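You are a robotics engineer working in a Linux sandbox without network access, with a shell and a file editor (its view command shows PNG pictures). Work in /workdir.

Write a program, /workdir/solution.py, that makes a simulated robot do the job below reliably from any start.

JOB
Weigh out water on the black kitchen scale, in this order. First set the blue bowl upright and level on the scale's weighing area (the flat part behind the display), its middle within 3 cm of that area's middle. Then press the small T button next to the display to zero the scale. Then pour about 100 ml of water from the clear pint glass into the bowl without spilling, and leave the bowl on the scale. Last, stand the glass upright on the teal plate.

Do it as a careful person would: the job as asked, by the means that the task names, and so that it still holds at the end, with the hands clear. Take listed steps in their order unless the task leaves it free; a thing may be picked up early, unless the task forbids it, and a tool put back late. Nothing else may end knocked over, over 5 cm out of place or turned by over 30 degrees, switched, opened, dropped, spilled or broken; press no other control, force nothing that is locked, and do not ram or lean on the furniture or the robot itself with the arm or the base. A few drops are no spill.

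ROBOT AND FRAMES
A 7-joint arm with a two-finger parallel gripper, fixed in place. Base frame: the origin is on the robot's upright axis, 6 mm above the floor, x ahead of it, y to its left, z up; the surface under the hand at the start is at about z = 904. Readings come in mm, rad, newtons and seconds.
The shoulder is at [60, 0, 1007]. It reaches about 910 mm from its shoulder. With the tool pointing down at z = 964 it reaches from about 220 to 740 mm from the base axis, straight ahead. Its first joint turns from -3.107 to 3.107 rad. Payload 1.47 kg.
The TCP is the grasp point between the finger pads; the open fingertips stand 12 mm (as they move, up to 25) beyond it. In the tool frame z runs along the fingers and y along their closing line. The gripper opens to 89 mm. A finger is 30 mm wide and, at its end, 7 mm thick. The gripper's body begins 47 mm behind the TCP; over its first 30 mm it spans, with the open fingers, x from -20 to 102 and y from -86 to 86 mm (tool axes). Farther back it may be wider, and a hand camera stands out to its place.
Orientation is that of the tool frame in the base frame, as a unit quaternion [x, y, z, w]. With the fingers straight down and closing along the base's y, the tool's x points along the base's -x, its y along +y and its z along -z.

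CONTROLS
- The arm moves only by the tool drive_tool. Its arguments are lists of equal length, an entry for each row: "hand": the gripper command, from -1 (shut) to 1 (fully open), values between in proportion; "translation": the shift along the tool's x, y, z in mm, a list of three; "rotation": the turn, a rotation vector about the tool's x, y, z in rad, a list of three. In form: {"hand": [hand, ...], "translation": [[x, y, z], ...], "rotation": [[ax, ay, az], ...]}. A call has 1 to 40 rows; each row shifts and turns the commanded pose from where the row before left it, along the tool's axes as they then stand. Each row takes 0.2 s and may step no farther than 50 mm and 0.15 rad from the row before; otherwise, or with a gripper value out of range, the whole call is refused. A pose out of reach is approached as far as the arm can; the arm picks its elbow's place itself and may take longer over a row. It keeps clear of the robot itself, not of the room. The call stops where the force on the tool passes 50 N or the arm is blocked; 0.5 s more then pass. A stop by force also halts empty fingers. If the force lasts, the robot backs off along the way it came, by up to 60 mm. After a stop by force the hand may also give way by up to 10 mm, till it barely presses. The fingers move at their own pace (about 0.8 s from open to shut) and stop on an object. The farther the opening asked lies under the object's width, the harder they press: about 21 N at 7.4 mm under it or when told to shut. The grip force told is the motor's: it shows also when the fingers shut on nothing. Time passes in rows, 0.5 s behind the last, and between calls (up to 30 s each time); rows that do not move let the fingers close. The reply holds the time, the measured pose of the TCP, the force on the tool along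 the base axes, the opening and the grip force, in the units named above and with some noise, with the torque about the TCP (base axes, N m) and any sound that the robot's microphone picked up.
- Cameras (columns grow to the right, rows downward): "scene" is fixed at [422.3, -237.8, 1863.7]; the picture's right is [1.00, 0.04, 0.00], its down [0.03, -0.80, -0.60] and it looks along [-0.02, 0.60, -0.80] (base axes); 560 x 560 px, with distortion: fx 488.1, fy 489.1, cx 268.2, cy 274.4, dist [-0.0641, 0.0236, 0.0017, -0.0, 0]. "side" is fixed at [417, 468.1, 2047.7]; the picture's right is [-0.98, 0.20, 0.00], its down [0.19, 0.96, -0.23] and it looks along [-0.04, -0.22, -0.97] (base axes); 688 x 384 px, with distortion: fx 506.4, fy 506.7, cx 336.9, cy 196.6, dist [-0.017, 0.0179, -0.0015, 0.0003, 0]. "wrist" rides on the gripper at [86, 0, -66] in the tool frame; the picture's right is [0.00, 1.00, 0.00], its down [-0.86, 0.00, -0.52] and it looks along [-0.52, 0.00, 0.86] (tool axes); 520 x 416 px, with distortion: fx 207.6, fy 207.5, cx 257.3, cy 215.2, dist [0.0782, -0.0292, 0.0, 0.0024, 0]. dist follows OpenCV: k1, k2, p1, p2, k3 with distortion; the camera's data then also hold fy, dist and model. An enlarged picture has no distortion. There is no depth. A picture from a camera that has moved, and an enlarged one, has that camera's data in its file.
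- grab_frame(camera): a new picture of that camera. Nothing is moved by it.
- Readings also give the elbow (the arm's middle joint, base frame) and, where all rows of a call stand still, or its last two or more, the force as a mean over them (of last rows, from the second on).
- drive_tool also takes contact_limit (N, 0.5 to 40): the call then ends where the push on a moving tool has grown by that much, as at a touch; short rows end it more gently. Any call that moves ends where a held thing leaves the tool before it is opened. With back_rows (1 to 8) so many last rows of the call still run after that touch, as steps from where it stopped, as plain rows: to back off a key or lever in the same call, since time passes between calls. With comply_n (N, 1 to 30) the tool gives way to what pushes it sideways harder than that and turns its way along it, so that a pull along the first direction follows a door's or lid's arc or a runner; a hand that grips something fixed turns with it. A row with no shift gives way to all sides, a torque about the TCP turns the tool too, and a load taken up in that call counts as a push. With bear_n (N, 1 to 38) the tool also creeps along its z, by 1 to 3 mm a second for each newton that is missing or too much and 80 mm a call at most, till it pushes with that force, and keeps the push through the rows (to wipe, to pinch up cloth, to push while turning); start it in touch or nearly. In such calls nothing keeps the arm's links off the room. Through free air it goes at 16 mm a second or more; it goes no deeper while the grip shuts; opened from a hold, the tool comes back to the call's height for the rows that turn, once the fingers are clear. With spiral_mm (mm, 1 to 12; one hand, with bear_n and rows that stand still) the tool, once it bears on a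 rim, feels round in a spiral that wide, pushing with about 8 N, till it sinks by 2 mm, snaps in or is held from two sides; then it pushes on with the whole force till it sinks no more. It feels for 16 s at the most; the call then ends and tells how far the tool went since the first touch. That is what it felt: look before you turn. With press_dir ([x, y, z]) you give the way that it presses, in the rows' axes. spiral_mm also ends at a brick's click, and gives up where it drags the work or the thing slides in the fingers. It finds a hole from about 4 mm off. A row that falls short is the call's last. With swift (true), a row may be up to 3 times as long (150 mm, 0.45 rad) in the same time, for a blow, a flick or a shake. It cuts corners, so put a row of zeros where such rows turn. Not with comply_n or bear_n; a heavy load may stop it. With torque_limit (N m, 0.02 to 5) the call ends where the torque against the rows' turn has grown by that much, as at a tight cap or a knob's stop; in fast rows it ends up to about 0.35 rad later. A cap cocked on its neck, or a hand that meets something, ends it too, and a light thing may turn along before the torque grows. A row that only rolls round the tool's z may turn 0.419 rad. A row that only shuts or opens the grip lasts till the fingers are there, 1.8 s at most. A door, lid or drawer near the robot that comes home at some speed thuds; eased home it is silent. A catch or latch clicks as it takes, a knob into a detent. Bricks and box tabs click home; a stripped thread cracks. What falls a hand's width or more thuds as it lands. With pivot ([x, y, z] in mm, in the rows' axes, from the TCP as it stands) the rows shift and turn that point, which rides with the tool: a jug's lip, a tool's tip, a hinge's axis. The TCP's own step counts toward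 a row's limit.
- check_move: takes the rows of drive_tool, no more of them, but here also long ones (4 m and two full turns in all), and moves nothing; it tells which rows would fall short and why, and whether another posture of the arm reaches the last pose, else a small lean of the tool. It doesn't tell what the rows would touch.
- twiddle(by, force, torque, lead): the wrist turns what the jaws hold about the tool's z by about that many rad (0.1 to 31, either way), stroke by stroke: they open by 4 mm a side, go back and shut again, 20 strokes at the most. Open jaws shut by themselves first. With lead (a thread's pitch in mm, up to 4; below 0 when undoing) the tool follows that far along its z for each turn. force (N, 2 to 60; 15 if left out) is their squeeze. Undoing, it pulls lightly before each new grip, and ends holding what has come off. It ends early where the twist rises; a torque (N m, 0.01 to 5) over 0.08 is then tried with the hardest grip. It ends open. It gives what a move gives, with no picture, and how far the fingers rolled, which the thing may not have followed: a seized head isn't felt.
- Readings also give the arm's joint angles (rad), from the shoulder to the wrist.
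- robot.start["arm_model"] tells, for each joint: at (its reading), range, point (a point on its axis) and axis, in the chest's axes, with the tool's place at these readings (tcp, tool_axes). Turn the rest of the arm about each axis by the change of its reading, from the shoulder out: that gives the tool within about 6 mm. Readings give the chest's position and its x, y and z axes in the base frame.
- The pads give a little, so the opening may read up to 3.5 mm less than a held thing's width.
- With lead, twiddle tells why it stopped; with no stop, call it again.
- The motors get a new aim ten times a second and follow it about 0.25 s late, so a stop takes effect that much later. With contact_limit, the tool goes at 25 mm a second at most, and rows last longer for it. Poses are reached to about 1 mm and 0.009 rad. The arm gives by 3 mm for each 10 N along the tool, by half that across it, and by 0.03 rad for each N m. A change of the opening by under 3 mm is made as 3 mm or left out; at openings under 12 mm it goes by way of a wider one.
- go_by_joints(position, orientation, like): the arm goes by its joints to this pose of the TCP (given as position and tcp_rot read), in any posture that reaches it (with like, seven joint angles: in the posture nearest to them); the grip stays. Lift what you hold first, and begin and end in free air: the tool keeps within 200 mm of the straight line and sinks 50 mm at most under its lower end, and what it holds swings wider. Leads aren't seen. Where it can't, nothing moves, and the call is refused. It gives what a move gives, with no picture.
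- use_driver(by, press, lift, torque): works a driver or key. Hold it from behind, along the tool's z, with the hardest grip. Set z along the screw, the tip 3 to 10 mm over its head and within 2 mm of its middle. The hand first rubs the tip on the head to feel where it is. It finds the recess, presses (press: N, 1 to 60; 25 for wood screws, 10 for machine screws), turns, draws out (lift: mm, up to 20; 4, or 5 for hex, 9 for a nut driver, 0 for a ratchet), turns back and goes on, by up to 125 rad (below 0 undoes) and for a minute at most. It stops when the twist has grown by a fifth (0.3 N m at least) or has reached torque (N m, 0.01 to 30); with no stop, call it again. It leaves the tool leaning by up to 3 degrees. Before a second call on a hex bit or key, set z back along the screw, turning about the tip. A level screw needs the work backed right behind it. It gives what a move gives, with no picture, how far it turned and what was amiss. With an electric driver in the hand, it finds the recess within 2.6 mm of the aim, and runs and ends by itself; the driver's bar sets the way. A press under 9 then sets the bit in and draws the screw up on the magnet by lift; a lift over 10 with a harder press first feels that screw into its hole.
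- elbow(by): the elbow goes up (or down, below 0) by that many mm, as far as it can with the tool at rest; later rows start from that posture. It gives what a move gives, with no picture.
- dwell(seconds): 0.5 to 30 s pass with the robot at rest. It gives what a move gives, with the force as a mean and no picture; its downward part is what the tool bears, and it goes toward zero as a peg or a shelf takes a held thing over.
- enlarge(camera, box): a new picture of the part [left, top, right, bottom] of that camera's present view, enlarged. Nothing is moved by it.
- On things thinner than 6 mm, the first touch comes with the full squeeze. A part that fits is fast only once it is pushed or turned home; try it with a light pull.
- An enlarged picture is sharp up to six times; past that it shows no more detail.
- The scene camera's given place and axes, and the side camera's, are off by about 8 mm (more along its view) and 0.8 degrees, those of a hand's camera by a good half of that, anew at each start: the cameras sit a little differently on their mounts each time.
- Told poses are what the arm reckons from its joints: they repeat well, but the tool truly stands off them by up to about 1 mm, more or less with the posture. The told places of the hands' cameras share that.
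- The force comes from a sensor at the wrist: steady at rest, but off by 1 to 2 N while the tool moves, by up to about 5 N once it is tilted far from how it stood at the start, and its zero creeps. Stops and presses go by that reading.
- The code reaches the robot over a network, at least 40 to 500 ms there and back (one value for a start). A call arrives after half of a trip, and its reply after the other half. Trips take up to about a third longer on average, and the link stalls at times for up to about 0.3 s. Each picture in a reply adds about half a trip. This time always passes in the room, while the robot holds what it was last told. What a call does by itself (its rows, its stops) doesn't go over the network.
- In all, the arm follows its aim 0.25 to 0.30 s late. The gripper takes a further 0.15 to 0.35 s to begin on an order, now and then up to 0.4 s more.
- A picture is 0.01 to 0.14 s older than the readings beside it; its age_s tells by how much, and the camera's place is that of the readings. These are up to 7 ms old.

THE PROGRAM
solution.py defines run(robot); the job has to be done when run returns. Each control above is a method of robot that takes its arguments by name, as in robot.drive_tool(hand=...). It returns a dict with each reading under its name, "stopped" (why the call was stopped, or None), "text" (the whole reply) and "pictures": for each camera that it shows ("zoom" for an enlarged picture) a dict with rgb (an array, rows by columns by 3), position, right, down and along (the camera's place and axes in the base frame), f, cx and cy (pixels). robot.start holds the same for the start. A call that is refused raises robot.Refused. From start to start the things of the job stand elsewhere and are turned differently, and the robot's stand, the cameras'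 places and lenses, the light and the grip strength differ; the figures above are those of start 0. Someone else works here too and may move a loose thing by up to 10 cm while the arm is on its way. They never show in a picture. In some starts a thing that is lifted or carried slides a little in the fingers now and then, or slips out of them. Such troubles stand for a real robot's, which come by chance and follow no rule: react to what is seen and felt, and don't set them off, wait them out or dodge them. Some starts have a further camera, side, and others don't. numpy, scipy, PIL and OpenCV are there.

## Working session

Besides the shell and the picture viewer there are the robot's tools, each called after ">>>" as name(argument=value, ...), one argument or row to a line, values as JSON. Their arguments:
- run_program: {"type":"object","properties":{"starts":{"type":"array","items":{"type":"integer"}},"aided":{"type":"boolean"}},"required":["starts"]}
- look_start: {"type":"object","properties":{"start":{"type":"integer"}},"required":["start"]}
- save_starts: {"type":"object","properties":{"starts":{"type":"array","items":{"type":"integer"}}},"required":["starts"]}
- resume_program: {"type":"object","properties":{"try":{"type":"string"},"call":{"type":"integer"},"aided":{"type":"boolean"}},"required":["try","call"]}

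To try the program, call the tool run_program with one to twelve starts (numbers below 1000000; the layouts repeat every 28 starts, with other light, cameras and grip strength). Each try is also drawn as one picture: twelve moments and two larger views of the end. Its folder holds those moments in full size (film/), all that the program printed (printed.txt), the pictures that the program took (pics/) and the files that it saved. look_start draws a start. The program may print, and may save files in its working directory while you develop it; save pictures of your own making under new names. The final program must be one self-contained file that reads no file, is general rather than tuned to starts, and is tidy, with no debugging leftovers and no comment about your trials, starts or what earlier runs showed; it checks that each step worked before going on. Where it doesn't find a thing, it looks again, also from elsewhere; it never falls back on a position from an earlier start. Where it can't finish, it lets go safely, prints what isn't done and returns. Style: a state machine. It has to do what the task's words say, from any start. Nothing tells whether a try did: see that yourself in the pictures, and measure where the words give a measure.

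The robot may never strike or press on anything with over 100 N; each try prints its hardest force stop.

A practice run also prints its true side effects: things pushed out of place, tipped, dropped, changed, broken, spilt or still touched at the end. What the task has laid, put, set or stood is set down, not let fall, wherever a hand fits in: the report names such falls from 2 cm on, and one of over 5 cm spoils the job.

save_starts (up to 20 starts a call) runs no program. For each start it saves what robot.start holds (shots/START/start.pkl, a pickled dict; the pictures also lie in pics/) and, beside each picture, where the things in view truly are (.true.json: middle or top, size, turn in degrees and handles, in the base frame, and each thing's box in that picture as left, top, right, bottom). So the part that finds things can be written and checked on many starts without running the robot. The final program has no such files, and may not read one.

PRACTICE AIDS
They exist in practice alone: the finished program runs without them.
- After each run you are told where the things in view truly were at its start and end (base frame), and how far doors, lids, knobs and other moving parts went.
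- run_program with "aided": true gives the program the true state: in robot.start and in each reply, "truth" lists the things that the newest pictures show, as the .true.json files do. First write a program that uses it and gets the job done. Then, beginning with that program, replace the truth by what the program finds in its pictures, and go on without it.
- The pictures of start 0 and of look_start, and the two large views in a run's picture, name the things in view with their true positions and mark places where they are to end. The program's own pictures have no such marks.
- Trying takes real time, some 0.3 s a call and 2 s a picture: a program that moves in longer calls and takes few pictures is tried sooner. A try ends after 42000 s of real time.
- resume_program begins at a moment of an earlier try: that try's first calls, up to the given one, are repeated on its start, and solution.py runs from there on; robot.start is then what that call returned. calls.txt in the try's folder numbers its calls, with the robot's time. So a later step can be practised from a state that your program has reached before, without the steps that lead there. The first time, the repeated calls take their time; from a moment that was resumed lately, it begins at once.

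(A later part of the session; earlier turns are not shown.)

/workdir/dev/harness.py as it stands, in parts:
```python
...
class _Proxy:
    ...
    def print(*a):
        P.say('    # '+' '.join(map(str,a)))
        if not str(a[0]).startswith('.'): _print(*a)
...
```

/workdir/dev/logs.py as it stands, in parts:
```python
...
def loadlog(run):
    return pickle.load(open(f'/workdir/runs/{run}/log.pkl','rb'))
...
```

```bash
cd /workdir; sed -n 318,345p src/h_job.py; cat src/f_arm.py
```

```text
        self.let_go()

    def let_go(self):
        self.arm.set_opening(BOWL_OPENING if self.held == "bowl" else FULL_OPENING)
        self.held, self.way_out = None, self.way_out or backed(self.arm.pose, 100)
        self.back_off()

    def back_off(self):
        way_out, self.way_out = self.way_out, None
        if way_out:
            self.arm.move(way_out, speed=80)

    def holding_glass(self, place, bearing, height):
        """The pose that holds the glass's foot this high over the counter."""
        return glass_grip(np.append(place[:2], self.counter + height + self.slid), bearing, self.grip)

    def carry(self, goal):
        """Takes the glass upright to a pose, round the robot's own axis."""
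        ends = np.array([self.arm.pose[0], goal[0]]) - self.linkage.shoulder
        way = self.arm.line(goal, 110, 0.45)
        for i, pose in enumerate(way):
            share = np.linalg.norm(pose[0] - self.arm.pose[0]) / (np.linalg.norm(ends[1] - ends[0]) + 1e-6)
            outward = np.interp(share, [0, 1], apart(ends, 0)) - apart(pose[0], self.linkage.shoulder)
            way[i] = shifted(pose, outward * heading(self.linkage.bearing(pose[0])))
        self.arm.follow(way)
        self.check_hold()

    # ---- states
# ---------------------------------------------------------------- the arm

ROW_TIME = 0.2
FULL_OPENING = 89.0
SHUT_TIP = 25.0                 # from the TCP to the shut fingertips
FROM_ABOVE = np.array([0.0, 0.0, 0.0, 1.6, 0.0, 1.3, -1.2])      # joint angles, facing straight ahead
FROM_THE_SIDE = np.array([-0.4, 0.2, 0.0, 2.0, 1.9, 1.2, -2.0])
MAST = np.array([-98.0, 177.0, 0.0])                             # the pole on the robot's own stand


class Linkage:
    """The arm's kinematics, from the model that the robot tells."""

    def __init__(self, start):
        model, chest = start["arm_model"], np.array(start["chest position"])
        self.zero, self.limits = np.array(model["at"]), np.array(model["range"]) + [0.12, -0.12]
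        self.limits[3] = 0.45, 2.85     # the elbow neither stretched nor folded up
        self.points, self.directions = np.array(model["point"]) + chest, unit(np.array(model["axis"]))
        self.tcp, self.tool = np.array(model["tcp"]) + chest, np.array(model["tool_axes"]).T
        self.shoulder = self.points[0]

    def bearing(self, point):
        return np.arctan2(*(point - self.shoulder)[1::-1])

    def chain(self, angles):
        """The tool's pose, and a point and the direction of each joint's axis."""
        axes, shift, points, directions = np.eye(3), np.zeros(3), [], []
        steps = turn(self.directions * (angles - self.zero)[:, None])
        for point, direction, step in zip(self.points, self.directions, steps):
            points.append(axes @ point + shift)
            directions.append(axes @ direction)
            shift, axes = shift + axes @ (point - step @ point), axes @ step
        return (axes @ self.tcp + shift, axes @ self.tool), np.array(points), np.array(directions)

    def solve(self, pose, posture):
        """Joint angles for a pose, elbow up and near this posture; None if out of reach."""
        angles = posture + np.eye(7)[0] * self.bearing(pose[0])
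        ease = np.array([1, 1, 0.05, 1, 1, 1, 1])
        for _ in range(40):
            (position, axes), points, directions = self.chain(angles)
            miss = np.concatenate([(pose[0] - position) / 300, axes @ turn_between(axes, pose[1])])
            if np.linalg.norm(miss) < 2e-3:
                return angles if apart(points[2:4], MAST).min() > 135 else None
            slopes = np.vstack([np.cross(directions, position - points).T / 300, directions.T]) * ease
            step = ease * (slopes.T @ np.linalg.solve(slopes @ slopes.T + 1e-3 * np.eye(6), miss))
            angles = np.clip(angles + step * min(1, 0.4 / np.abs(step).max()), *self.limits.T)
        return None

    def balls(self, angles):
        """Balls (x, y, z, radius) that cover the wrist and the forearm."""
        (position, axes), points, directions = self.chain(angles)
        elbow, wrist = points[3], points[5]
        middles = [wrist + side * directions[5] for side in (-45, 0, 45)]
        middles += [(wrist + position - 200 * axes[:, 2]) / 2]
        forearm = np.linspace(wrist, elbow, 6)[1:]
        return np.vstack([np.column_stack([middles, [52] * 4]), np.column_stack([forearm, [70] * 5])])


def hand_balls(pose, opening):
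    """Balls (x, y, z, radius) that cover the fingers, the gripper and its camera."""
    tip, half = SHUT_TIP - 13 * (opening / FULL_OPENING) ** 2, opening / 2
    balls = [(86, 0, -70, 24), (60, 0, -100, 18), (0, 0, -160, 42), (0, 0, -200, 45), (0, 0, -245, 47)]
    for side in (-1, 1):
        balls += [(x, side * (half + 5), tip - back, 7) for x in (-8, 8) for back in (7, 20, 33, 46)]
        balls += [(0, side * (half + 18), tip - 58, 16), (0, side * (half + 29), tip - 78, 16)]
        balls += [(x, side * 32, -74, 22) for x in (-15, 15)]
        balls += [(0, side * 16, z, 39) for z in (-95, -125)]
    balls = np.array(balls, float)
    return np.column_stack([pose[0] + balls[:, :3] @ pose[1].T, balls[:, 3]])


def glass_balls(pose, grip_height):
    """Points (x, y, z, 0) on the wall of the glass in the hand."""
    angles, heights = np.meshgrid(np.arange(0, 360, 30) * DEG, np.linspace(*GLASS[:, 0], 12))
    wall = on_glass(np.array([-GRIP_DEPTH, 0, -grip_height]), angles.ravel(), heights.ravel())
    return np.column_stack([pose[0] + wall[:, ::-1] @ pose[1].T, np.zeros(len(wall))])


def gap_to_round(balls, foot, outline):
    """The least room between any of the balls and a round thing."""
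    heights = np.linspace(0, outline[-1, 0], 15)
    aside = np.maximum(apart(balls[:, :3], foot)[:, None] - radius_at(outline, heights), 0)
    return np.min(np.hypot(aside, balls[:, 2:3] - foot[2] - heights) - balls[:, 3:])


def gap_to_scale(balls, scale):
    local = (balls[:, :3] - scale.at(SCALE_MIDDLE)) @ scale.axes
    outside = np.maximum(np.column_stack([np.abs(local[:, :2]) - SCALE_HALF, local[:, 2]]), 0)
    return np.min(np.linalg.norm(outside, axis=1) - balls[:, 3])


def shifted(pose, by):
    return pose[0] + by, pose[1]


def raised_to(pose, z):
    return shifted(pose, UP * max(0.0, z - pose[0][2]))


def backed(pose, by):
    return shifted(pose, -by * pose[1][:, 2])


def between(a, b, shares):
    twist = turn_between(a[1], b[1])
    return [(a[0] + s * (b[0] - a[0]), a[1] @ turn(s * twist)) for s in shares]


class Arm:
    """Moves in base-frame poses, and keeps the newest readings."""

    def __init__(self, robot):
        self.robot, self.linkage, self.hand = robot, Linkage(robot.start), 1.0
        self.note(robot.start)

    def note(self, reply):
        self.pose = np.array(reply["position"], float), Rotation.from_quat(reply["tcp_rot"]).as_matrix()
        self.angles, self.opening = np.array(reply["joint angles"]), reply["gripper_width"]
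        return reply["stopped"]

    def rows(self, poses):
        steps = list(zip([self.pose, *poses], poses))
        return {"hand": [self.hand] * len(steps),
                "translation": [(a[1].T @ (b[0] - a[0])).tolist() for a, b in steps],
                "rotation": [turn_between(a[1], b[1]).tolist() for a, b in steps]}

    def follow(self, poses, touch=None):
        """Goes through the poses, one a row.  With `touch` (N), tells whether a touch ended it."""
        options = {"contact_limit": touch} if touch else {}
        for first in range(0, len(poses), 40):
            stopped = self.note(self.robot.drive_tool(**self.rows(poses[first:first + 40]), **options))
            if stopped and touch and "as much as was asked" in stopped:
                return True
            if stopped:
                raise Trouble(stopped)
        position, axes = poses[-1]
        if np.linalg.norm(self.pose[0] - position) > 12 or np.linalg.norm(turn_between(self.pose[1], axes)) > 0.06:
            raise Trouble("the hand fell short of its aim")
        return False

    def line(self, pose, speed, rate):
        """Poses along a straight line that start and end softly (speed in mm/s, rate in rad/s)."""
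        seconds = max(np.linalg.norm(pose[0] - self.pose[0]) / speed,
                      np.linalg.norm(turn_between(self.pose[1], pose[1])) / rate)
        pace = np.concatenate([[0.3, 0.7], np.ones(max(0, int(np.ceil(seconds / ROW_TIME)) - 2)), [0.7, 0.3]])
        return between(self.pose, pose, np.cumsum(pace) / pace.sum())

    def move(self, pose, speed=200.0, rate=0.65, touch=None):
        return self.follow(self.line(pose, speed, rate), touch)

    def swing(self, pose, angles):
        """Goes by the joints, in free air."""
        try:
            stopped = self.note(self.robot.go_by_joints(
                position=pose[0].tolist(), orientation=Rotation.from_matrix(pose[1]).as_quat().tolist(),
                like=angles.tolist()))
        except self.robot.Refused:
            lowest = min(self.pose[0][2], pose[0][2])
            count = int(np.abs(angles - self.angles).sum() / 0.06) + 2
            way = [self.linkage.chain(a)[0] for a in np.linspace(self.angles, angles, count)]
            stopped = self.follow([raised_to(p, lowest) for p in way] + [pose])
        if stopped:
            raise Trouble(stopped)

    def set_opening(self, opening, wait=True):
        self.hand = float(np.clip(2 * opening / FULL_OPENING - 1, -1, 1))
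        if wait:
            self.follow([self.pose] * 3)
```

```bash
cd /workdir; cat dev/brief.sh; cat dev/job_log.py; cat dev/vary.py; cat dev/mk.sh; cat dev/epi.py; sh dev/brief.sh 024_start14 | tail -150 | cut -c1-220
```

```text
# brief.sh run [from to]
sed -E 's/^ *([0-9]+) +[0-9]+s +([a-z_:]+) +([a-z_><]+) +t=([0-9.]+) p=(\[[^]]*\]) w=([0-9.]+).* q=\[[^]]*\]/\1 \3 t\4 \5 w\6/; s/^ *([0-9]+) +[0-9]+s +(grab_frame|enlarge):([a-z]+).*/\1:\3/; s/STOP stopped in row ([0-9]+): the force on the tool changed by as much[^[]*/TOUCH /; s/ +/ /g' /workdir/runs/$1/log.txt | awk -v a=${2:-0} -v b=${3:-9999} '{if($1~/^[0-9]/)n=$1+0; if(n>=a&&n<=b){ if($1~/^[0-9]+$/) printf "\n%s",$0; else printf " %s",$0}} END{print ""}'
class DevJob(Job):
    def __init__(s,r): Job.__init__(s,r); s.robot=r
    def true(s,name):
        if name=='scale':
            t=s.robot.T.get('kitchen scale pan'); return t and Scale(t['top'],t['yaw']*DEG).at(DISPLAY/2)
        t=s.robot.T.get(_NAMES[name]); return t and np.array([*t['centre'][:2],t['foot_top_z'][0]])
    def tell(s,what,name,seen):
        t=s.true(name); print('.'+what,name,seen,seen and np.round(s.places[name]-(0 if t is None else t),1)); return seen
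    def spot(s,name,picture): return s.tell('spot',name,Job.spot(s,name,picture))
    def spot_roughly(s,name,*a): return s.tell("rough",name,Job.spot_roughly(s,name,*a))
    def measure_slide(s):
        Job.measure_slide(s); print('.grip',round(s.slid,1),round(s.skew/DEG,1))
    def measure_water(s):
        r=Job.measure_water(s); print('water %.1f'%r); return r
    def reading(s,c):
        r=Job.reading(s,c); print('.reading',r); return r
"""vary.py start:NAME=expr,NAME=expr ... > override file"""
import sys,pickle
tab={}
for a in sys.argv[1:]:
    s,v=a.split(':',1); d=pickle.load(open(f'/workdir/shots/{s}/start.pkl','rb'))
    tab[round(d['pictures']['scene']['position'][0],1),round(d['pictures']['scene']['f'],1)]=v.replace(',',';').replace('~',',')
print('''
_run0=run
def run(robot):
    p=robot.start['pictures']['scene']; code=%r.get((round(p['position'][0],1),round(p['f'],1)),'NOT_FOUND=1')
    _print('variant',code); exec(code,globals()); _run0(robot)
'''%tab)
cd /workdir; sh dev/build.sh; cat dev/sol.py dev/harness.py "$@" > solution.py; python3 -c "import ast;ast.parse(open('solution.py').read())"

_jr=Job.run
def _run_epi(s):
    _jr(s)
    try:
        s.face(s.scale.at(DISPLAY*0.9),300,8,0,90)
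        P=s.eyes.close_up('wrist',s.scale.at(np.array([DISPLAY*0.8])),190)
        cv2.imwrite('drops.png',P.rgb[...,::-1])
    except Exception as e: print('epi',repr(e))
Job.run=_run_epi
NO_SIDE=0; DROP_BOWL=None
_ei=Eyes.__init__
def _einit(s,r):
    _ei(s,r)
    if NO_SIDE: s.fixed=['scene']
Eyes.__init__=_einit
def HOOK(P,name,kw,w):
    global DROP_BOWL
    if DROP_BOWL is not None and name=='drive_tool' and w==['place_bowl']:
        T=np.array(kw['translation']); left=np.cumsum(np.linalg.norm(T,axis=1)[::-1])[::-1]
        n=max(1,int(np.sum(left>DROP_BOWL))); DROP_BOWL=None
        kw['translation']=kw['translation'][:n]+[[0,0,0]]*6+[[0,0,-8]]*3+[[0,0,0]]*6; kw['rotation']=kw['rotation'][:n]+[[0,0,0]]*15
        kw['hand']=kw['hand'][:n]+[-0.4]*9+[-1]*6
FIRST_SHORT=0
_pt=pouring_tilts
def pouring_tilts(first,onset,last):
    global FIRST_SHORT
    r=_pt(first,onset,last-FIRST_SHORT*DEG); FIRST_SHORT=0; return r
145 pick_glass>turn_to_edges>go_round t264.4 [648, 83, 993] w88.9 TOUCH [glass [649, 89, 981] tilt 0]  # Trouble: the hand met something beside the glass.
146 recover>back_off t267.1 [608, -13, 1031] w88.9
147 recover>rise t269.4 [608, -13, 1158] w88.9
148 check_bowl>locate>look_closely>face>travel_over t271.5 [496, 22, 1158] w88.9 149:wrist  # .spot glass True [-2. 0.5 0.7]
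150 check_bowl>locate>look_closely>face>travel_over t274.9 [444, 259, 1158] w88.9 151:wrist  # .spot scale True [ 0.4 -0. 0.7] 152:wrist 153:wrist 154:wrist 155:wrist  # .reading 94 156:wrist  # .spot bowl True [-0.9 -0.
157 pick_glass>locate>look_closely>face>travel_over t280.8 [600, 433, 1168] w88.9 158:wrist  # .spot plate True [-1.2 -1.3 0.7]
159 pick_glass>locate>look_closely>face>travel_over t284.2 [492, 20, 1158] w88.9 160:wrist  # .spot glass True [-3. 0.5 0.7]
161 pick_glass>travel_over t287.9 [597, -10, 1158] w88.9
162 pick_glass t289.4 [597, -10, 1158] w88.9 163:wrist  # .spot glass True [-1.5 0. 0.7]
164 pick_glass t292.0 [596, -10, 1145] w88.9 165:wrist  # .spot glass True [-1.5 0. 0.7]
166 pick_glass t294.9 [596, -10, 1090] w88.9 167:wrist  # .spot glass True [-1. 0. 0.7]
168 pick_glass t298.4 [597, -11, 1031] w88.9 169:wrist  # .spot glass True [ 0. -0.5 0.7]
170 pick_glass>close_in t301.8 [610, 10, 1022] w88.9 171:wrist  # .spot glass True [0.5 0. 0.7]
172 pick_glass>close_in t305.2 [621, 31, 1014] w88.9 173:wrist  # .spot glass True [1. 0.5 0.7]
174 pick_glass>close_in t309.9 [646, 83, 992] w88.9
175 pick_glass>turn_to_edges>go_round t311.7 [646, 83, 992] w88.9
176 pick_glass>turn_to_edges t313.9 [646, 83, 992] w74.9
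177 pick_glass>turn_to_edges t315.8 [646, 83, 992] w88.5
178 pick_glass>turn_to_edges>go_round t317.8 [648, 82, 993] w88.5 [glass [651, 87, 981] tilt 0]
179 pick_glass>turn_to_edges t320.3 [648, 81, 994] w76.6
180 pick_glass>turn_to_edges t322.3 [648, 81, 993] w88.5
181 pick_glass>turn_to_edges>go_round t324.3 [646, 82, 994] w88.5 TOUCH [glass [648, 88, 981] tilt 0]  # Trouble: the hand met something beside the glass.
182 recover>back_off t327.1 [606, -13, 1031] w88.5
183 recover>rise t330.1 [606, -13, 1157] w88.5
184 check_bowl>locate>look_closely>face>travel_over t332.1 [495, 22, 1157] w88.5 185:wrist  # .spot glass True [-2.5 1. 0.7]
186 check_bowl>locate>look_closely>face>travel_over t335.6 [444, 258, 1158] w88.5 187:wrist  # .spot scale True [-0. -0.1 0.7] 188:wrist 189:wrist 190:wrist 191:wrist  # .reading 94 192:wrist  # .spot bowl True [-0.9 -0.
193 pick_glass>locate>look_closely>face>travel_over t341.5 [600, 432, 1168] w88.5 194:wrist  # .spot plate True [-1.2 -0.6 0.7]
195 pick_glass>locate>look_closely>face>travel_over t345.7 [490, 21, 1158] w88.5 196:wrist  # .spot glass True [-3. 1. 0.7]
197 pick_glass>travel_over t348.4 [596, -10, 1158] w88.5
198 pick_glass t350.0 [596, -10, 1158] w88.5 199:wrist  # .spot glass True [-2.5 0.5 0.7]
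200 pick_glass t352.6 [596, -11, 1145] w88.5 201:wrist  # .spot glass True [-2. 1. 0.7]
202 pick_glass t355.3 [596, -11, 1090] w88.5 203:wrist  # .spot glass True [-1.5 0. 0.7]
204 pick_glass t358.1 [595, -11, 1030] w88.5 205:wrist  # .spot glass True [0. 0. 0.7]
206 pick_glass>close_in t361.6 [610, 9, 1022] w88.5 207:wrist  # .spot glass True [0. 0.5 0.7]
208 pick_glass>close_in t364.9 [619, 31, 1013] w88.5 209:wrist  # .spot glass True [0. 1. 0.7]
210 pick_glass>close_in t369.8 [644, 81, 993] w88.5
211 pick_glass>turn_to_edges>go_round t371.6 [645, 82, 993] w88.5
212 pick_glass>turn_to_edges t374.3 [645, 82, 993] w74.9
213 pick_glass>turn_to_edges t376.3 [645, 82, 993] w88.5
214 pick_glass>turn_to_edges>go_round t378.3 [646, 81, 993] w88.5
215 pick_glass>turn_to_edges t380.4 [646, 81, 993] w77.3
216 pick_glass>turn_to_edges t382.4 [646, 81, 993] w88.9
217 pick_glass>turn_to_edges>go_round t384.6 [644, 82, 994] w88.9 TOUCH   # Trouble: the hand met something beside the glass.
218 recover>back_off t387.4 [596, -10, 1030] w88.9
219 recover>rise t389.6 [596, -10, 1158] w88.9
220 check_bowl>locate>look_closely>face>travel_over t391.6 [492, 22, 1158] w88.9 221:wrist  # .spot glass True [-2.5 1. 0.7]
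222 check_bowl>locate>look_closely>face>travel_over t395.1 [444, 258, 1158] w88.9 223:wrist  # .spot scale True [-0.2 -0.3 0.7] 224:wrist 225:wrist 226:wrist 227:wrist  # .reading 94 228:wrist  # .spot bowl True [-1.1 -1
229 pick_glass>locate>look_closely>face>travel_over t401.0 [600, 434, 1168] w88.9 230:wrist  # .spot plate True [-1.3 -1.1 0.7]
231 pick_glass>locate>look_closely>face>travel_over t405.2 [490, 20, 1158] w88.9 232:wrist  # .spot glass True [-2.5 1. 0.7]
233 pick_glass>travel_over t408.2 [596, -12, 1158] w88.9
234 pick_glass t409.7 [595, -12, 1158] w88.9 235:wrist  # .spot glass True [-2. 1. 0.7]
236 pick_glass t412.3 [594, -11, 1145] w88.9 237:wrist  # .spot glass True [-1.5 0.5 0.7]
238 pick_glass t415.1 [595, -12, 1089] w88.9 239:wrist  # .spot glass True [-0.5 1. 0.7]
240 pick_glass t417.8 [595, -12, 1031] w88.9 241:wrist  # .spot glass True [0. 0. 0.7]
242 pick_glass>close_in t422.1 [608, 8, 1022] w88.9 243:wrist  # .spot glass True [0.5 0.5 0.7]
244 pick_glass>close_in t425.4 [619, 29, 1014] w88.9 245:wrist  # .spot glass True [1. 1. 0.7]
246 pick_glass>close_in t430.5 [645, 80, 993] w88.9 TOUCH   # Trouble: the fingers met something on the way to the glass.
247 recover>back_off t433.3 [594, -12, 1030] w88.9
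248 recover>rise t435.4 [594, -12, 1158] w88.9
249 check_bowl>locate>look_closely>face>travel_over t437.4 [492, 20, 1157] w88.9 250:wrist  # .spot glass True [-2.5 1. 0.7]
251 check_bowl>locate>look_closely>face>travel_over t440.2 [443, 259, 1158] w88.9 252:wrist  # .spot scale True [-0.9 0.8 0.7] 253:wrist 254:wrist 255:wrist 256:wrist  # .reading 94 257:wrist  # .spot bowl True [-1. -0.8
258 pick_glass>locate>look_closely>face>travel_over t446.2 [600, 433, 1167] w88.9 259:wrist  # .spot plate True [-1.2 -1.1 0.7]
260 pick_glass>locate>look_closely>face>travel_over t449.5 [489, 20, 1158] w88.9 261:wrist  # .spot glass True [-3. 1. 0.7]
262 pick_glass>travel_over t452.5 [594, -12, 1158] w88.9
263 pick_glass t454.1 [595, -12, 1158] w88.9 264:wrist  # .spot glass True [-2. 0.5 0.7]
265 pick_glass t456.6 [595, -11, 1145] w88.9 266:wrist  # .spot glass True [-1.5 0.5 0.7]
267 pick_glass t459.4 [594, -12, 1090] w88.9 268:wrist  # .spot glass True [-0.5 0.5 0.7]
269 pick_glass t462.1 [594, -11, 1030] w88.9 270:wrist  # .spot glass True [0. 0. 0.7]
271 pick_glass>close_in t465.5 [608, 8, 1021] w88.9 272:wrist  # .spot glass True [0.5 0.5 0.7]
273 pick_glass>close_in t468.9 [619, 30, 1013] w88.9 274:wrist  # .spot glass True [1. 1. 0.7]
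275 pick_glass>close_in t473.6 [644, 81, 993] w88.9
276 pick_glass>turn_to_edges>go_round t475.4 [644, 81, 993] w88.9
277 pick_glass>turn_to_edges t478.1 [644, 81, 993] w74.9
278 pick_glass>turn_to_edges t480.4 [644, 81, 993] w88.5
279 pick_glass>turn_to_edges>go_round t483.2 [646, 81, 993] w88.5 [glass [649, 86, 981] tilt 0]
280 pick_glass>turn_to_edges t486.1 [647, 81, 993] w76.6
281 pick_glass>turn_to_edges t488.1 [647, 81, 992] w88.9
282 pick_glass>turn_to_edges>go_round t490.1 [646, 81, 993] w88.9 TOUCH [glass [645, 87, 981] tilt 0]  # Trouble: the hand met something beside the glass.
283 recover>back_off t493.0 [606, -14, 1031] w88.9
284 recover>rise t495.1 [606, -15, 1158] w88.9
285 check_bowl>locate>look_closely>face>travel_over t498.0 [492, 21, 1158] w88.9 286:wrist  # .spot glass True [-2.5 0. 0.7]
287 check_bowl>locate>look_closely>face>travel_over t500.6 [444, 259, 1158] w88.9 288:wrist  # .spot scale True [-0.5 0.1 0.7] 289:wrist 290:wrist 291:wrist 292:wrist  # .reading 94 293:wrist  # .spot bowl True [-1.3 -1.
294 pick_glass>locate>look_closely>face>travel_over t506.6 [600, 434, 1167] w88.9 295:wrist  # .spot plate True [-1.5 -1.3 0.7]
296 pick_glass>locate>look_closely>face>travel_over t510.0 [487, 19, 1158] w88.9 297:wrist  # .spot glass True [-2.5 0.5 0.7]
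298 pick_glass>travel_over t513.7 [584, -7, 1157] w88.9
299 pick_glass t515.3 [584, -7, 1157] w88.9 300:wrist  # .spot glass True [-2.5 0.5 0.7]
301 pick_glass t517.8 [585, -8, 1145] w88.9 302:wrist  # .spot glass True [-2. 0. 0.7]
303 pick_glass t521.4 [585, -8, 1091] w88.9 304:wrist  # .spot glass True [-1. 0.5 0.7]
305 pick_glass t524.3 [584, -7, 1030] w88.9 306:wrist  # .spot glass True [-0.5 0. 0.7]
307 pick_glass>close_in t527.7 [599, 12, 1022] w88.9 308:wrist  # .spot glass True [0.5 0. 0.7]
309 pick_glass>close_in t531.0 [612, 33, 1012] w88.9 310:wrist  # .spot glass True [0.5 0.5 0.7]
311 pick_glass>close_in t535.6 [641, 81, 993] w88.9
312 pick_glass>turn_to_edges>go_round t537.4 [642, 81, 992] w88.9
313 pick_glass>turn_to_edges t539.5 [642, 81, 992] w74.5
314 pick_glass>turn_to_edges t541.7 [642, 81, 992] w88.9
315 pick_glass>turn_to_edges>go_round t543.1 [641, 81, 992] w88.9 TOUCH   # Trouble: the hand met something beside the glass.
316 recover>back_off t545.8 [590, -9, 1030] w88.9
317 recover>rise t548.0 [589, -9, 1158] w88.9
318 check_bowl>locate>look_closely>face>travel_over t550.0 [490, 20, 1158] w88.9 319:wrist  # .spot glass True [-2.5 1. 0.7]
320 check_bowl>locate>look_closely>face>travel_over t552.9 [444, 259, 1158] w88.9 321:wrist  # .spot scale True [ 0.4 -0.1 0.7] 322:wrist 323:wrist 324:wrist 325:wrist  # .reading 94 326:wrist  # .spot bowl True [-1. -0.
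327 pick_glass>locate>look_closely>face>travel_over t558.8 [600, 434, 1168] w88.9 328:wrist  # .spot plate True [-0.8 -0.8 0.7]
329 pick_glass>locate>look_closely>face>travel_over t562.1 [487, 19, 1158] w88.9 330:wrist  # .spot glass True [-2. 1.5 0.7]
331 pick_glass>travel_over t565.9 [569, 4, 1158] w88.9
332 pick_glass t567.5 [569, 4, 1158] w88.9 333:wrist  # .spot glass True [-2. 1. 0.7]
334 pick_glass t570.0 [569, 4, 1145] w88.9 335:wrist  # .spot glass True [-1. 1.5 0.7]
336 pick_glass t572.8 [569, 4, 1090] w88.9 337:wrist  # .spot glass True [-0.5 1. 0.7]
338 pick_glass t576.3 [570, 3, 1031] w88.9 339:wrist  # .spot glass True [0. 0.5 0.7]
340 pick_glass>close_in t579.7 [587, 21, 1022] w88.9 341:wrist  # .spot glass True [0.5 1. 0.7]
342 pick_glass>close_in t583.1 [603, 38, 1013] w88.9 343:wrist  # .spot glass True [1.5 1. 0.7]
344 pick_glass>close_in t587.8 [640, 81, 992] w88.9
345 pick_glass>turn_to_edges>go_round t589.6 [641, 81, 992] w88.9
346 pick_glass>turn_to_edges t591.8 [642, 81, 993] w75.6
347 pick_glass>turn_to_edges t593.7 [642, 81, 993] w88.9
348 pick_glass>turn_to_edges>go_round t596.0 [642, 80, 992] w88.9 TOUCH [glass [647, 85, 981] tilt 0]  # Trouble: the hand met something beside the glass.
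349 recover>back_off t598.7 [590, -10, 1030] w88.9
350 recover>rise t601.0 [591, -10, 1158] w88.9
351 check_bowl>locate>look_closely>face>travel_over t603.1 [490, 19, 1158] w88.9 352:wrist  # .spot glass True [-3.5 1. 0.7]
353 check_bowl>locate>look_closely>face>travel_over t605.7 [443, 260, 1158] w88.9 354:wrist  # .spot scale True [-0.2 0.1 0.7] 355:wrist 356:wrist 357:wrist 358:wrist  # .reading 94 359:wrist  # .spot bowl True [-0.9 -0.
360 pick_glass>locate>look_closely>face>travel_over t611.7 [601, 434, 1167] w88.9 361:wrist  # .spot plate True [-0.8 -0.8 0.7]
362 pick_glass>locate>look_closely>face>travel_over t615.0 [461, 7, 1176] w88.9 363:wrist  # .spot glass True [-4. 0.5 0.7]
364 pick_glass>travel_over t618.7 [576, -4, 1158] w88.9
365 pick_glass t620.3 [576, -4, 1158] w88.9 366:wrist  # .spot glass True [-3. 1. 0.7]
367 pick_glass t622.9 [576, -3, 1145] w88.9 368:wrist  # .spot glass True [-2. 0.5 0.7]
369 pick_glass t625.6 [576, -4, 1090] w88.9 370:wrist  # .spot glass True [-1. 1. 0.7]
371 pick_glass t628.7 [577, -4, 1030] w88.9 372:wrist  # .spot glass True [-0.5 0. 0.7]
373 pick_glass>close_in t632.1 [595, 14, 1022] w88.9 374:wrist  # .spot glass True [0. 0.5 0.7]
375 pick_glass>close_in t635.6 [608, 34, 1013] w88.9 376:wrist  # .spot glass True [0.5 0.5 0.7]
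377 pick_glass>close_in t640.3 [642, 79, 992] w88.9
378 pick_glass>turn_to_edges>go_round t642.1 [643, 78, 992] w88.9
379 pick_glass>turn_to_edges t644.6 [643, 79, 992] w74.9
380 pick_glass>turn_to_edges t646.8 [643, 79, 992] w88.5
381 pick_glass>turn_to_edges>go_round t648.7 [644, 78, 993] w88.5
382 pick_glass>turn_to_edges t650.7 [644, 78, 993] w75.6
383 pick_glass>turn_to_edges t652.7 [644, 78, 993] w88.9
384 pick_glass>turn_to_edges>go_round t656.0 [642, 80, 992] w88.9
385 pick_glass>turn_to_edges t658.0 [642, 80, 992] w77.3
386 pick_glass>turn_to_edges t660.0 [642, 79, 993] w88.5
387 pick_glass>turn_to_edges>go_round t661.7 [642, 81, 993] w88.5
388 pick_glass>take_up t664.5 [642, 80, 993] w77.3
389 pick_glass>take_up t668.0 [641, 80, 1116] w77.3 [glass [647, 85, 1104] tilt 0]  # .grip 0.7 inf
390 place_glass>carry t673.7 [653, 533, 1114] w75.9 [glass [661, 542, 1102] tilt 2]  # .grip 0.0 inf
391 place_glass>carry t675.6 [678, 553, 1073] w75.9 [glass [685, 562, 1061] tilt 2] 392:side  # .spot plate True [-0.5 -4.5 0.7]  # .grip 0.0 inf
393 place_glass>carry t678.3 [677, 553, 1033] w75.9 [glass [685, 562, 1020] tilt 2] 394:side  # .spot plate True [-0.3 -4.3 0.7]  # .grip 0.0 inf
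395 place_glass>set_down t683.4 [676, 553, 1001] w75.9 TOUCH [glass [684, 562, 988] tilt 2]
396 place_glass>set_down>let_go t685.4 [676, 553, 1001] w88.9 [glass [682, 562, 987] tilt 0]
397 place_glass>set_down>let_go>back_off t688.2 [612, 484, 1036] w88.9 398:wrist  # .spot glass True [-0.3 0.2 0.7]
399 check_glass>locate>look_closely>face>travel_over>rise t691.3 [612, 485, 1157] w88.9
400 check_glass>locate>look_closely>face>travel_over t694.6 [600, 434, 1167] w88.9 401:wrist  # .spot plate True [-1.2 -0.6 0.7]
402 check_bowl>locate>look_closely>face>travel_over t697.5 [443, 259, 1158] w88.9 403:wrist  # .spot scale True [-0.1 0. 0.7] 404:wrist 405:wrist 406:wrist 407:wrist  # .reading 94 408:wrist  # .spot bowl True [-1. -0.8 
409 face>travel_over t703.1 [420, 254, 1222] w88.9 410:wrist 411:wrist
```

```bash
cd /workdir; grep -E "^ *(139|14[0-5]|17[4-9]|18[01]|21[0-7]|246|27[5-9]|28[0-2]|31[1-5]|34[4-8]|37[7-9]|38[0-9]) " runs/024_start14/log.txt | grep drive | cut -c1-330 | sed -E 's/stopped in row ([0-9]+): the force on the tool changed by as much[^[]*/TOUCH r\1 /'; cat dev/logs.py; grep -n "GLASS\b\|GRIP_DEPTH\|GLASS_FACET" src/a_head.py src/c_round.py src/d_glass.py | head -20
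```

```text
139 1030s drive_tool:  pick_glass>turn_to_edges>go_round t=251.4 p=[648, 83, 993] w=88.5/0.1 F=[-0.3, 2.3, 1.1] q=[-0.3, 0.3, 0.1, 2.0, 1.4, 1.1, -2.2]
140 1035s drive_tool:  pick_glass>turn_to_edges       t=253.9 p=[648, 83, 993] w=74.9/22.9 F=[-0.67, 2.91, 1.65] q=[-0.3, 0.3, 0.1, 2.0, 1.4, 1.1, -2.2]
141 1038s drive_tool:  pick_glass>turn_to_edges       t=255.8 p=[648, 83, 993] w=88.5/0.1 F=[-0.53, 2.86, 1.59] q=[-0.3, 0.3, 0.1, 2.0, 1.4, 1.1, -2.2]
142 1041s drive_tool:  pick_glass>turn_to_edges>go_round t=257.8 p=[650, 82, 993] w=88.5/0.1 F=[-0.1, 2.3, 1.5] q=[-0.3, 0.4, 0.1, 1.8, 1.3, 1.3, -2.2] [glass [652, 88, 981] tilt 0]
143 1045s drive_tool:  pick_glass>turn_to_edges       t=260.4 p=[650, 81, 993] w=76.6/22.5 F=[0.41, 2.4, 1.55] q=[-0.3, 0.4, 0.1, 1.8, 1.3, 1.3, -2.2]
144 1048s drive_tool:  pick_glass>turn_to_edges       t=262.3 p=[650, 82, 993] w=88.9/0.1 F=[0.05, 2.56, 1.39] q=[-0.3, 0.4, 0.1, 1.8, 1.3, 1.3, -2.2]
145 1051s drive_tool:  pick_glass>turn_to_edges>go_round t=264.4 p=[648, 83, 993] w=88.9/0.1 F=[-0.8, 2.1, 0.7] q=[-0.3, 0.3, 0.1, 1.9, 1.4, 1.2, -2.2] STOP TOUCH r6 [glass [649, 89, 981] tilt 0]
174 1121s drive_tool:  pick_glass>close_in            t=309.9 p=[646, 83, 992] w=88.9/0.1 F=[0.2, 2.0, 1.7] q=[-0.3, 0.3, 0.1, 2.0, 1.4, 1.1, -2.2]
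175 1125s drive_tool:  pick_glass>turn_to_edges>go_round t=311.7 p=[646, 83, 992] w=88.9/0.0 F=[-0.1, 2.0, 1.6] q=[-0.3, 0.3, 0.1, 2.0, 1.4, 1.1, -2.2]
176 1129s drive_tool:  pick_glass>turn_to_edges       t=313.9 p=[646, 83, 992] w=74.9/22.3 F=[-0.01, 2.28, 1.46] q=[-0.3, 0.3, 0.1, 2.0, 1.4, 1.1, -2.2]
177 1132s drive_tool:  pick_glass>turn_to_edges       t=315.8 p=[646, 83, 992] w=88.5/0.1 F=[-0.12, 2.45, 1.39] q=[-0.3, 0.3, 0.1, 2.0, 1.4, 1.1, -2.2]
178 1135s drive_tool:  pick_glass>turn_to_edges>go_round t=317.8 p=[648, 82, 993] w=88.5/0.1 F=[-0.3, 2.2, 1.4] q=[-0.3, 0.4, 0.1, 1.8, 1.3, 1.3, -2.2] [glass [651, 87, 981] tilt 0]
179 1139s drive_tool:  pick_glass>turn_to_edges       t=320.3 p=[648, 81, 994] w=76.6/23.0 F=[0.39, 2.21, 2.99] q=[-0.3, 0.4, 0.1, 1.8, 1.3, 1.3, -2.2]
180 1142s drive_tool:  pick_glass>turn_to_edges       t=322.3 p=[648, 81, 993] w=88.5/0.0 F=[-0.09, 2.33, 1.8] q=[-0.3, 0.4, 0.1, 1.8, 1.3, 1.3, -2.2]
181 1145s drive_tool:  pick_glass>turn_to_edges>go_round t=324.3 p=[646, 82, 994] w=88.5/0.0 F=[-0.1, 2.2, 1.3] q=[-0.3, 0.3, 0.1, 1.9, 1.4, 1.2, -2.2] STOP TOUCH r6 [glass [648, 88, 981] tilt 0]
210 1207s drive_tool:  pick_glass>close_in            t=369.8 p=[644, 81, 993] w=88.5/0.1 F=[0.1, 2.8, 1.6] q=[-0.2, 0.3, 0.1, 2.0, 1.4, 1.1, -2.2]
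211 1210s drive_tool:  pick_glass>turn_to_edges>go_round t=371.6 p=[645, 82, 993] w=88.5/0.0 F=[-0.5, 1.9, 1.2] q=[-0.2, 0.3, 0.1, 2.0, 1.4, 1.1, -2.2]
212 1215s drive_tool:  pick_glass>turn_to_edges       t=374.3 p=[645, 82, 993] w=74.9/22.9 F=[-0.38, 2.52, 1.21] q=[-0.2, 0.3, 0.1, 2.0, 1.4, 1.1, -2.2]
213 1218s drive_tool:  pick_glass>turn_to_edges       t=376.3 p=[645, 82, 993] w=88.5/0.0 F=[-0.09, 2.86, 1.19] q=[-0.2, 0.3, 0.1, 2.0, 1.4, 1.1, -2.2]
214 1221s drive_tool:  pick_glass>turn_to_edges>go_round t=378.3 p=[646, 81, 993] w=88.5/0.1 F=[0.0, 2.1, 1.4] q=[-0.3, 0.4, 0.1, 1.8, 1.3, 1.3, -2.2]
215 1224s drive_tool:  pick_glass>turn_to_edges       t=380.4 p=[646, 81, 993] w=77.3/22.7 F=[0.03, 2.37, 1.49] q=[-0.3, 0.4, 0.1, 1.8, 1.3, 1.3, -2.2]
216 1227s drive_tool:  pick_glass>turn_to_edges       t=382.4 p=[646, 81, 993] w=88.9/0.1 F=[-0.12, 2.41, 1.44] q=[-0.3, 0.4, 0.1, 1.8, 1.3, 1.3, -2.2]
217 1230s drive_tool:  pick_glass>turn_to_edges>go_round t=384.6 p=[644, 82, 994] w=88.9/0.1 F=[-0.3, 2.5, 1.3] q=[-0.3, 0.2, 0.1, 2.0, 1.5, 1.1, -2.2] STOP TOUCH r7 
246 1305s drive_tool:  pick_glass>close_in            t=430.5 p=[645, 80, 993] w=88.9/0.0 F=[-0.3, 2.2, 2.1] q=[-0.2, 0.3, 0.1, 2.0, 1.4, 1.1, -2.2] STOP TOUCH r15 
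275 1368s drive_tool:  pick_glass>close_in            t=473.6 p=[644, 81, 993] w=88.9/0.0 F=[-0.4, 2.1, 1.8] q=[-0.3, 0.3, 0.1, 2.0, 1.4, 1.1, -2.2]
276 1370s drive_tool:  pick_glass>turn_to_edges>go_round t=475.4 p=[644, 81, 993] w=88.9/0.1 F=[-0.1, 2.1, 1.4] q=[-0.3, 0.3, 0.1, 2.0, 1.4, 1.1, -2.2]
277 1375s drive_tool:  pick_glass>turn_to_edges       t=478.1 p=[644, 81, 993] w=74.9/22.8 F=[-0.54, 1.91, 3.4] q=[-0.3, 0.3, 0.1, 2.0, 1.4, 1.1, -2.2]
278 1378s drive_tool:  pick_glass>turn_to_edges       t=480.4 p=[644, 81, 993] w=88.5/0.1 F=[0.24, 2.44, 2.32] q=[-0.3, 0.3, 0.1, 2.0, 1.4, 1.1, -2.2]
279 1382s drive_tool:  pick_glass>turn_to_edges>go_round t=483.2 p=[646, 81, 993] w=88.5/0.1 F=[-0.2, 1.0, 2.1] q=[-0.3, 0.4, 0.1, 1.8, 1.3, 1.3, -2.2] [glass [649, 86, 981] tilt 0]
280 1387s drive_tool:  pick_glass>turn_to_edges       t=486.1 p=[647, 81, 993] w=76.6/22.8 F=[0.64, 0.78, 3.55] q=[-0.3, 0.4, 0.1, 1.8, 1.3, 1.3, -2.2]
281 1390s drive_tool:  pick_glass>turn_to_edges       t=488.1 p=[647, 81, 992] w=88.9/0.1 F=[-0.17, 1.13, 2.9] q=[-0.3, 0.4, 0.1, 1.8, 1.3, 1.3, -2.2]
282 1393s drive_tool:  pick_glass>turn_to_edges>go_round t=490.1 p=[646, 81, 993] w=88.9/0.2 F=[-0.5, 2.0, 1.3] q=[-0.3, 0.3, 0.1, 1.9, 1.4, 1.2, -2.2] STOP TOUCH r5 [glass [645, 87, 981] tilt 0]
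311 1462s drive_tool:  pick_glass>close_in            t=535.6 p=[641, 81, 993] w=88.9/0.2 F=[-0.9, 2.1, 1.5] q=[-0.3, 0.2, 0.1, 2.1, 1.5, 1.0, -2.2]
312 1465s drive_tool:  pick_glass>turn_to_edges>go_round t=537.4 p=[642, 81, 992] w=88.9/0.0 F=[-0.3, 2.5, 1.4] q=[-0.3, 0.2, 0.1, 2.1, 1.5, 1.0, -2.2]
313 1468s drive_tool:  pick_glass>turn_to_edges       t=539.5 p=[642, 81, 992] w=74.5/22.6 F=[-0.16, 2.63, 1.53] q=[-0.3, 0.2, 0.1, 2.1, 1.5, 1.0, -2.2]
314 1471s drive_tool:  pick_glass>turn_to_edges       t=541.7 p=[642, 81, 992] w=88.9/0.1 F=[-0.56, 2.56, 1.3] q=[-0.3, 0.2, 0.1, 2.1, 1.5, 1.0, -2.2]
315 1473s drive_tool:  pick_glass>turn_to_edges>go_round t=543.1 p=[641, 81, 992] w=88.9/0.0 F=[-0.2, 2.8, 1.6] q=[-0.3, 0.2, 0.1, 2.1, 1.5, 1.1, -2.2] STOP TOUCH r2 
344 1540s drive_tool:  pick_glass>close_in            t=587.8 p=[640, 81, 992] w=88.9/0.1 F=[-0.1, 2.6, 1.6] q=[-0.2, 0.1, 0.1, 2.2, 1.7, 0.9, -2.2]
345 1542s drive_tool:  pick_glass>turn_to_edges>go_round t=589.6 p=[641, 81, 992] w=88.9/0.0 F=[-0.2, 3.0, 1.4] q=[-0.2, 0.1, 0.1, 2.2, 1.7, 0.9, -2.2]
346 1545s drive_tool:  pick_glass>turn_to_edges       t=591.8 p=[642, 81, 993] w=75.6/22.5 F=[-0.35, 2.69, 1.45] q=[-0.2, 0.1, 0.1, 2.2, 1.7, 0.9, -2.2]
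347 1548s drive_tool:  pick_glass>turn_to_edges       t=593.7 p=[642, 81, 993] w=88.9/0.1 F=[-0.62, 2.45, 1.38] q=[-0.2, 0.1, 0.1, 2.2, 1.7, 0.9, -2.2]
348 1552s drive_tool:  pick_glass>turn_to_edges>go_round t=596.0 p=[642, 80, 992] w=88.9/0.0 F=[-0.6, 2.0, 0.9] q=[-0.2, 0.2, 0.1, 2.1, 1.5, 1.1, -2.2] STOP TOUCH r6 [glass [647, 85, 981] tilt 0]
377 1619s drive_tool:  pick_glass>close_in            t=640.3 p=[642, 79, 992] w=88.9/0.1 F=[-0.1, 2.4, 1.6] q=[-0.2, 0.2, 0.1, 2.1, 1.6, 1.0, -2.2]
378 1621s drive_tool:  pick_glass>turn_to_edges>go_round t=642.1 p=[643, 78, 992] w=88.9/0.1 F=[-0.3, 2.4, 1.5] q=[-0.2, 0.2, 0.1, 2.1, 1.6, 1.0, -2.2]
379 1625s drive_tool:  pick_glass>turn_to_edges       t=644.6 p=[643, 79, 992] w=74.9/22.8 F=[-0.45, 2.82, 1.55] q=[-0.2, 0.2, 0.1, 2.1, 1.6, 1.0, -2.2]
380 1628s drive_tool:  pick_glass>turn_to_edges       t=646.8 p=[643, 79, 992] w=88.5/0.0 F=[-0.41, 2.66, 1.42] q=[-0.2, 0.2, 0.1, 2.1, 1.6, 1.0, -2.2]
381 1631s drive_tool:  pick_glass>turn_to_edges>go_round t=648.7 p=[644, 78, 993] w=88.5/0.1 F=[-0.1, 2.2, 1.3] q=[-0.3, 0.3, 0.1, 2.0, 1.4, 1.2, -2.2]
382 1634s drive_tool:  pick_glass>turn_to_edges       t=650.7 p=[644, 78, 993] w=75.6/22.5 F=[-0.06, 2.45, 1.56] q=[-0.3, 0.3, 0.1, 2.0, 1.4, 1.2, -2.2]
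383 1637s drive_tool:  pick_glass>turn_to_edges       t=652.7 p=[644, 78, 993] w=88.9/0.0 F=[-0.06, 2.46, 1.54] q=[-0.3, 0.3, 0.1, 2.0, 1.4, 1.2, -2.2]
384 1641s drive_tool:  pick_glass>turn_to_edges>go_round t=656.0 p=[642, 80, 992] w=88.9/0.0 F=[-0.2, 2.6, 1.6] q=[-0.2, 0.1, 0.1, 2.2, 1.9, 0.8, -2.3]
385 1645s drive_tool:  pick_glass>turn_to_edges       t=658.0 p=[642, 80, 992] w=77.3/23.2 F=[-0.47, 2.82, 1.58] q=[-0.2, 0.1, 0.1, 2.2, 1.9, 0.7, -2.3]
386 1648s drive_tool:  pick_glass>turn_to_edges       t=660.0 p=[642, 79, 993] w=88.5/0.0 F=[-0.43, 2.67, 1.65] q=[-0.2, 0.1, 0.1, 2.2, 1.9, 0.7, -2.3]
387 1650s drive_tool:  pick_glass>turn_to_edges>go_round t=661.7 p=[642, 81, 993] w=88.5/0.1 F=[-0.4, 2.5, 1.5] q=[-0.2, 0.1, 0.1, 2.2, 1.9, 0.7, -2.3]
388 1655s drive_tool:  pick_glass>take_up             t=664.5 p=[642, 80, 993] w=77.3/22.6 F=[-0.34, 2.42, 1.72] q=[-0.2, 0.1, 0.1, 2.2, 1.9, 0.7, -2.3]
389 1662s drive_tool:  pick_glass>take_up             t=668.0 p=[641, 80, 1116] w=77.3/23.0 F=[-0.3, 2.5, -2.8] q=[-0.2, -0.1, 0.1, 2.1, 1.6, 0.7, -1.9] [glass [647, 85, 1104] tilt 0]
import pickle,cv2,numpy as np,glob
from sol import *
def loadlog(run):
    return pickle.load(open(f'/workdir/runs/{run}/log.pkl','rb'))
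def pic(e,cam=None):
    c=cam or list(e['d']['pictures'])[0]
    p=dict(e['d']['pictures'][c]); p['rgb']=cv2.imdecode(p['rgb'],1)
    c=e['kw'].get('camera',c); return Picture(p,e['mounts'].get(c),e.get('casts',{}).get(c,1.0))
def foot(e,name='pint glass'):
    t=e['T'][name]; return np.array([*t['centre'][:2],t['foot_top_z'][0]],float)
def draw(P,curves,k=1,col=(255,0,0)):
    im=cv2.resize(np.clip(P.rgb,0,255).astype(np.uint8),None,fx=k,fy=k,interpolation=cv2.INTER_CUBIC)
    for c in curves:
        for q in P.project(np.asarray(c).reshape(-1,3)):
            cv2.circle(im,tuple(np.round(((q+0.5)*k-0.5)*16).astype(int).tolist()),16,col,-1,cv2.LINE_AA,4)
    return im[...,::-1].copy()
def glass_curves(P,f):
    front,flank=glass_flanks(f,P.position); a=np.linspace(0,6.283,40)
    return [on_glass(f,a,[148]),on_glass(f,a,[0]),on_glass(f,a,[12],GLASS_INSIDE)]+[on_glass(f,front+s*flank,np.linspace(0,148,15)) for s in(-1,1)]
src/a_head.py:23:GLASS = np.array([[0, 29.7], [148.5, 42.7]], float)
src/a_head.py:25:GLASS_FACET = 36 * DEG          # to the touch the glass has flat sides, each this far round
src/a_head.py:26:GRIP_DEPTH = 5.0                # in the level hand the glass's axis lies this far behind the TCP
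src/d_glass.py:30:def on_glass(feet, angles, heights, outline=GLASS):
src/d_glass.py:40:    widening = (GLASS[1, 1] - GLASS[0, 1]) / GLASS[1, 0]
src/d_glass.py:41:    cosine = (GLASS[0, 1] + widening * to_eye[..., 2]) / (apart(eye, feet) + 1e-6)
src/d_glass.py:67:        score += 0.09 * edges.along(on_glass(feet, front + half + HALF_RING, GLASS[1:, 0]))
src/d_glass.py:108:    radii = opening / 2 / np.array([1, np.cos(GLASS_FACET / 2)])
src/d_glass.py:109:    return np.interp(radii, GLASS[:, 1], GLASS[:, 0]) - PAD_REACH
src/d_glass.py:117:    rim, heights = -UP * GLASS[1, 0], np.linspace(100, 145, 16)
src/d_glass.py:118:    arcs = [(-0.8, 0.8, GLASS_INSIDE), (-0.8, 0.8, GLASS), (1.0, 2.4, GLASS), (2.4, 3.9, GLASS), (3.9, 5.3, GLASS)]
src/d_glass.py:120:    curves += [on_glass(rim, np.linspace(a, b, 16), GLASS[1:, 0], outline) for a, b, outline in arcs]
src/d_glass.py:135:        guesses = np.array(list(itertools.product(GLASS[1, 0] - np.arange(least, most, 1.5), roll + np.arange(-3, 4, 2),
src/d_glass.py:136:                                                  np.arange(-9, 8, 1.5) - GRIP_DEPTH - pitch, [pitch], [roll])))
src/d_glass.py:144:            found.append((local.max(), GLASS[1, 0] - guess[0], np.abs(guess[3:] / [2, 1]).max() * DEG))
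```

```bash
cd /workdir; cat dev/harness.py; cat > /tmp/a.py <<'E'
import sys; sys.path.insert(0,'/workdir/dev')
from logs import *
import glob,os
for r in sorted(glob.glob('/workdir/runs/024_*')):
    r=os.path.basename(r); L=loadlog(r); print(r,len(L),L[5].keys()); break
E
python3 /tmp/a.py
```

```text
# ================= development harness
import pickle as _pk, sys as _sys, time as _time
class _Proxy:
    def __init__(s,r):
        s._r=r; s.start=r.start; s.Refused=r.Refused; s.log=[]; s.T={}; s.t0=_time.time(); s.last={}
        s.out=open('log.txt','w'); s._add('start',{},r.start,'')
    def _add(s,name,kw,d,where):
        for t in d.get('truth') or []: s.T[t['name']]=t
        rec={k:v for k,v in d.items() if k not in('pictures','truth')}
        rec['pictures']={c:{**p,'rgb':cv2.imencode('.png',np.ascontiguousarray(p['rgb']))[1]} for c,p in d.get('pictures',{}).items()}
        s.log.append(dict(name=name,kw=kw,d=rec,where=where,T=dict(s.T),fresh=[t['name'] for t in d.get('truth') or []],mounts=dict(s.job.eyes.mounts) if 'job' in s.__dict__ else {},casts=dict(s.job.eyes.casts) if 'job' in s.__dict__ else {}))
        line='%3d %4.0fs %-12s %-30s'%(len(s.log)-1,_time.time()-s.t0,name+':'+kw.get('camera',''),where)
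        if 'position' in d: line+=' t=%.1f p=%s w=%s/%s F=%s q=%s'%(d['time_s'],np.round(d['position']).astype(int).tolist(),d['gripper_width'],d['grasp_force'],d.get('mean force',d['wrist_force']),np.round(d['joint angles'],1).tolist())
        if d.get('heard'): line+=' HEARD %s'%d['heard']
        if d.get('stopped'): line+=' STOP '+d['stopped'][:110]
        for n,t in s.T.items():
            if 'centre' in t and 'button' not in n:
                v=(*t['centre'],t.get('tilt',0))
                if n in s.last and np.abs(np.subtract(v,s.last[n])).max()>1.5: line+=' [%s %s tilt %s]'%(n.split()[-1],[int(x) for x in t['centre']],t.get('tilt'))
                if n not in s.last or np.abs(np.subtract(v,s.last[n])).max()>1.5: s.last[n]=v
        s.say(line)
    def say(s,line): s.out.write(line+'\n'); s.out.flush()
    def __getattr__(s,name):
        def call(**kw):
            f=_sys._getframe(1); w=[]
            while f:
                if isinstance(f.f_locals.get('self'),Job) and f.f_code.co_name not in('run','attempt') and w[-1:]!=[f.f_code.co_name]: w.append(f.f_code.co_name)
                f=f.f_back
            if 'HOOK' in globals(): HOOK(s,name,kw,w[::-1])
            try: d=getattr(s._r,name)(**kw)
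            except s.Refused as e: s.say('REFUSED %s %s'%(name,e)); raise
            s._add(name,kw,d,'>'.join(w[::-1])); return d
        return call
_NAMES={'bowl':'prep bowl','glass':'pint glass','plate':'side plate'}
_print=print
def run(robot):
    global print
    P=_Proxy(robot)
    def print(*a):
        P.say('    # '+' '.join(map(str,a)))
        if not str(a[0]).startswith('.'): _print(*a)
    job=P.job=(DevJob if 'DevJob' in globals() else Job)(P)
    try: job.run()
    finally:
        _pk.dump(P.log,open('log.pkl','wb')); _print('real %.0f s'%(_time.time()-P.t0))
024_start104 136 dict_keys(['name', 'kw', 'd', 'where', 'T', 'fresh', 'mounts', 'casts'])
```

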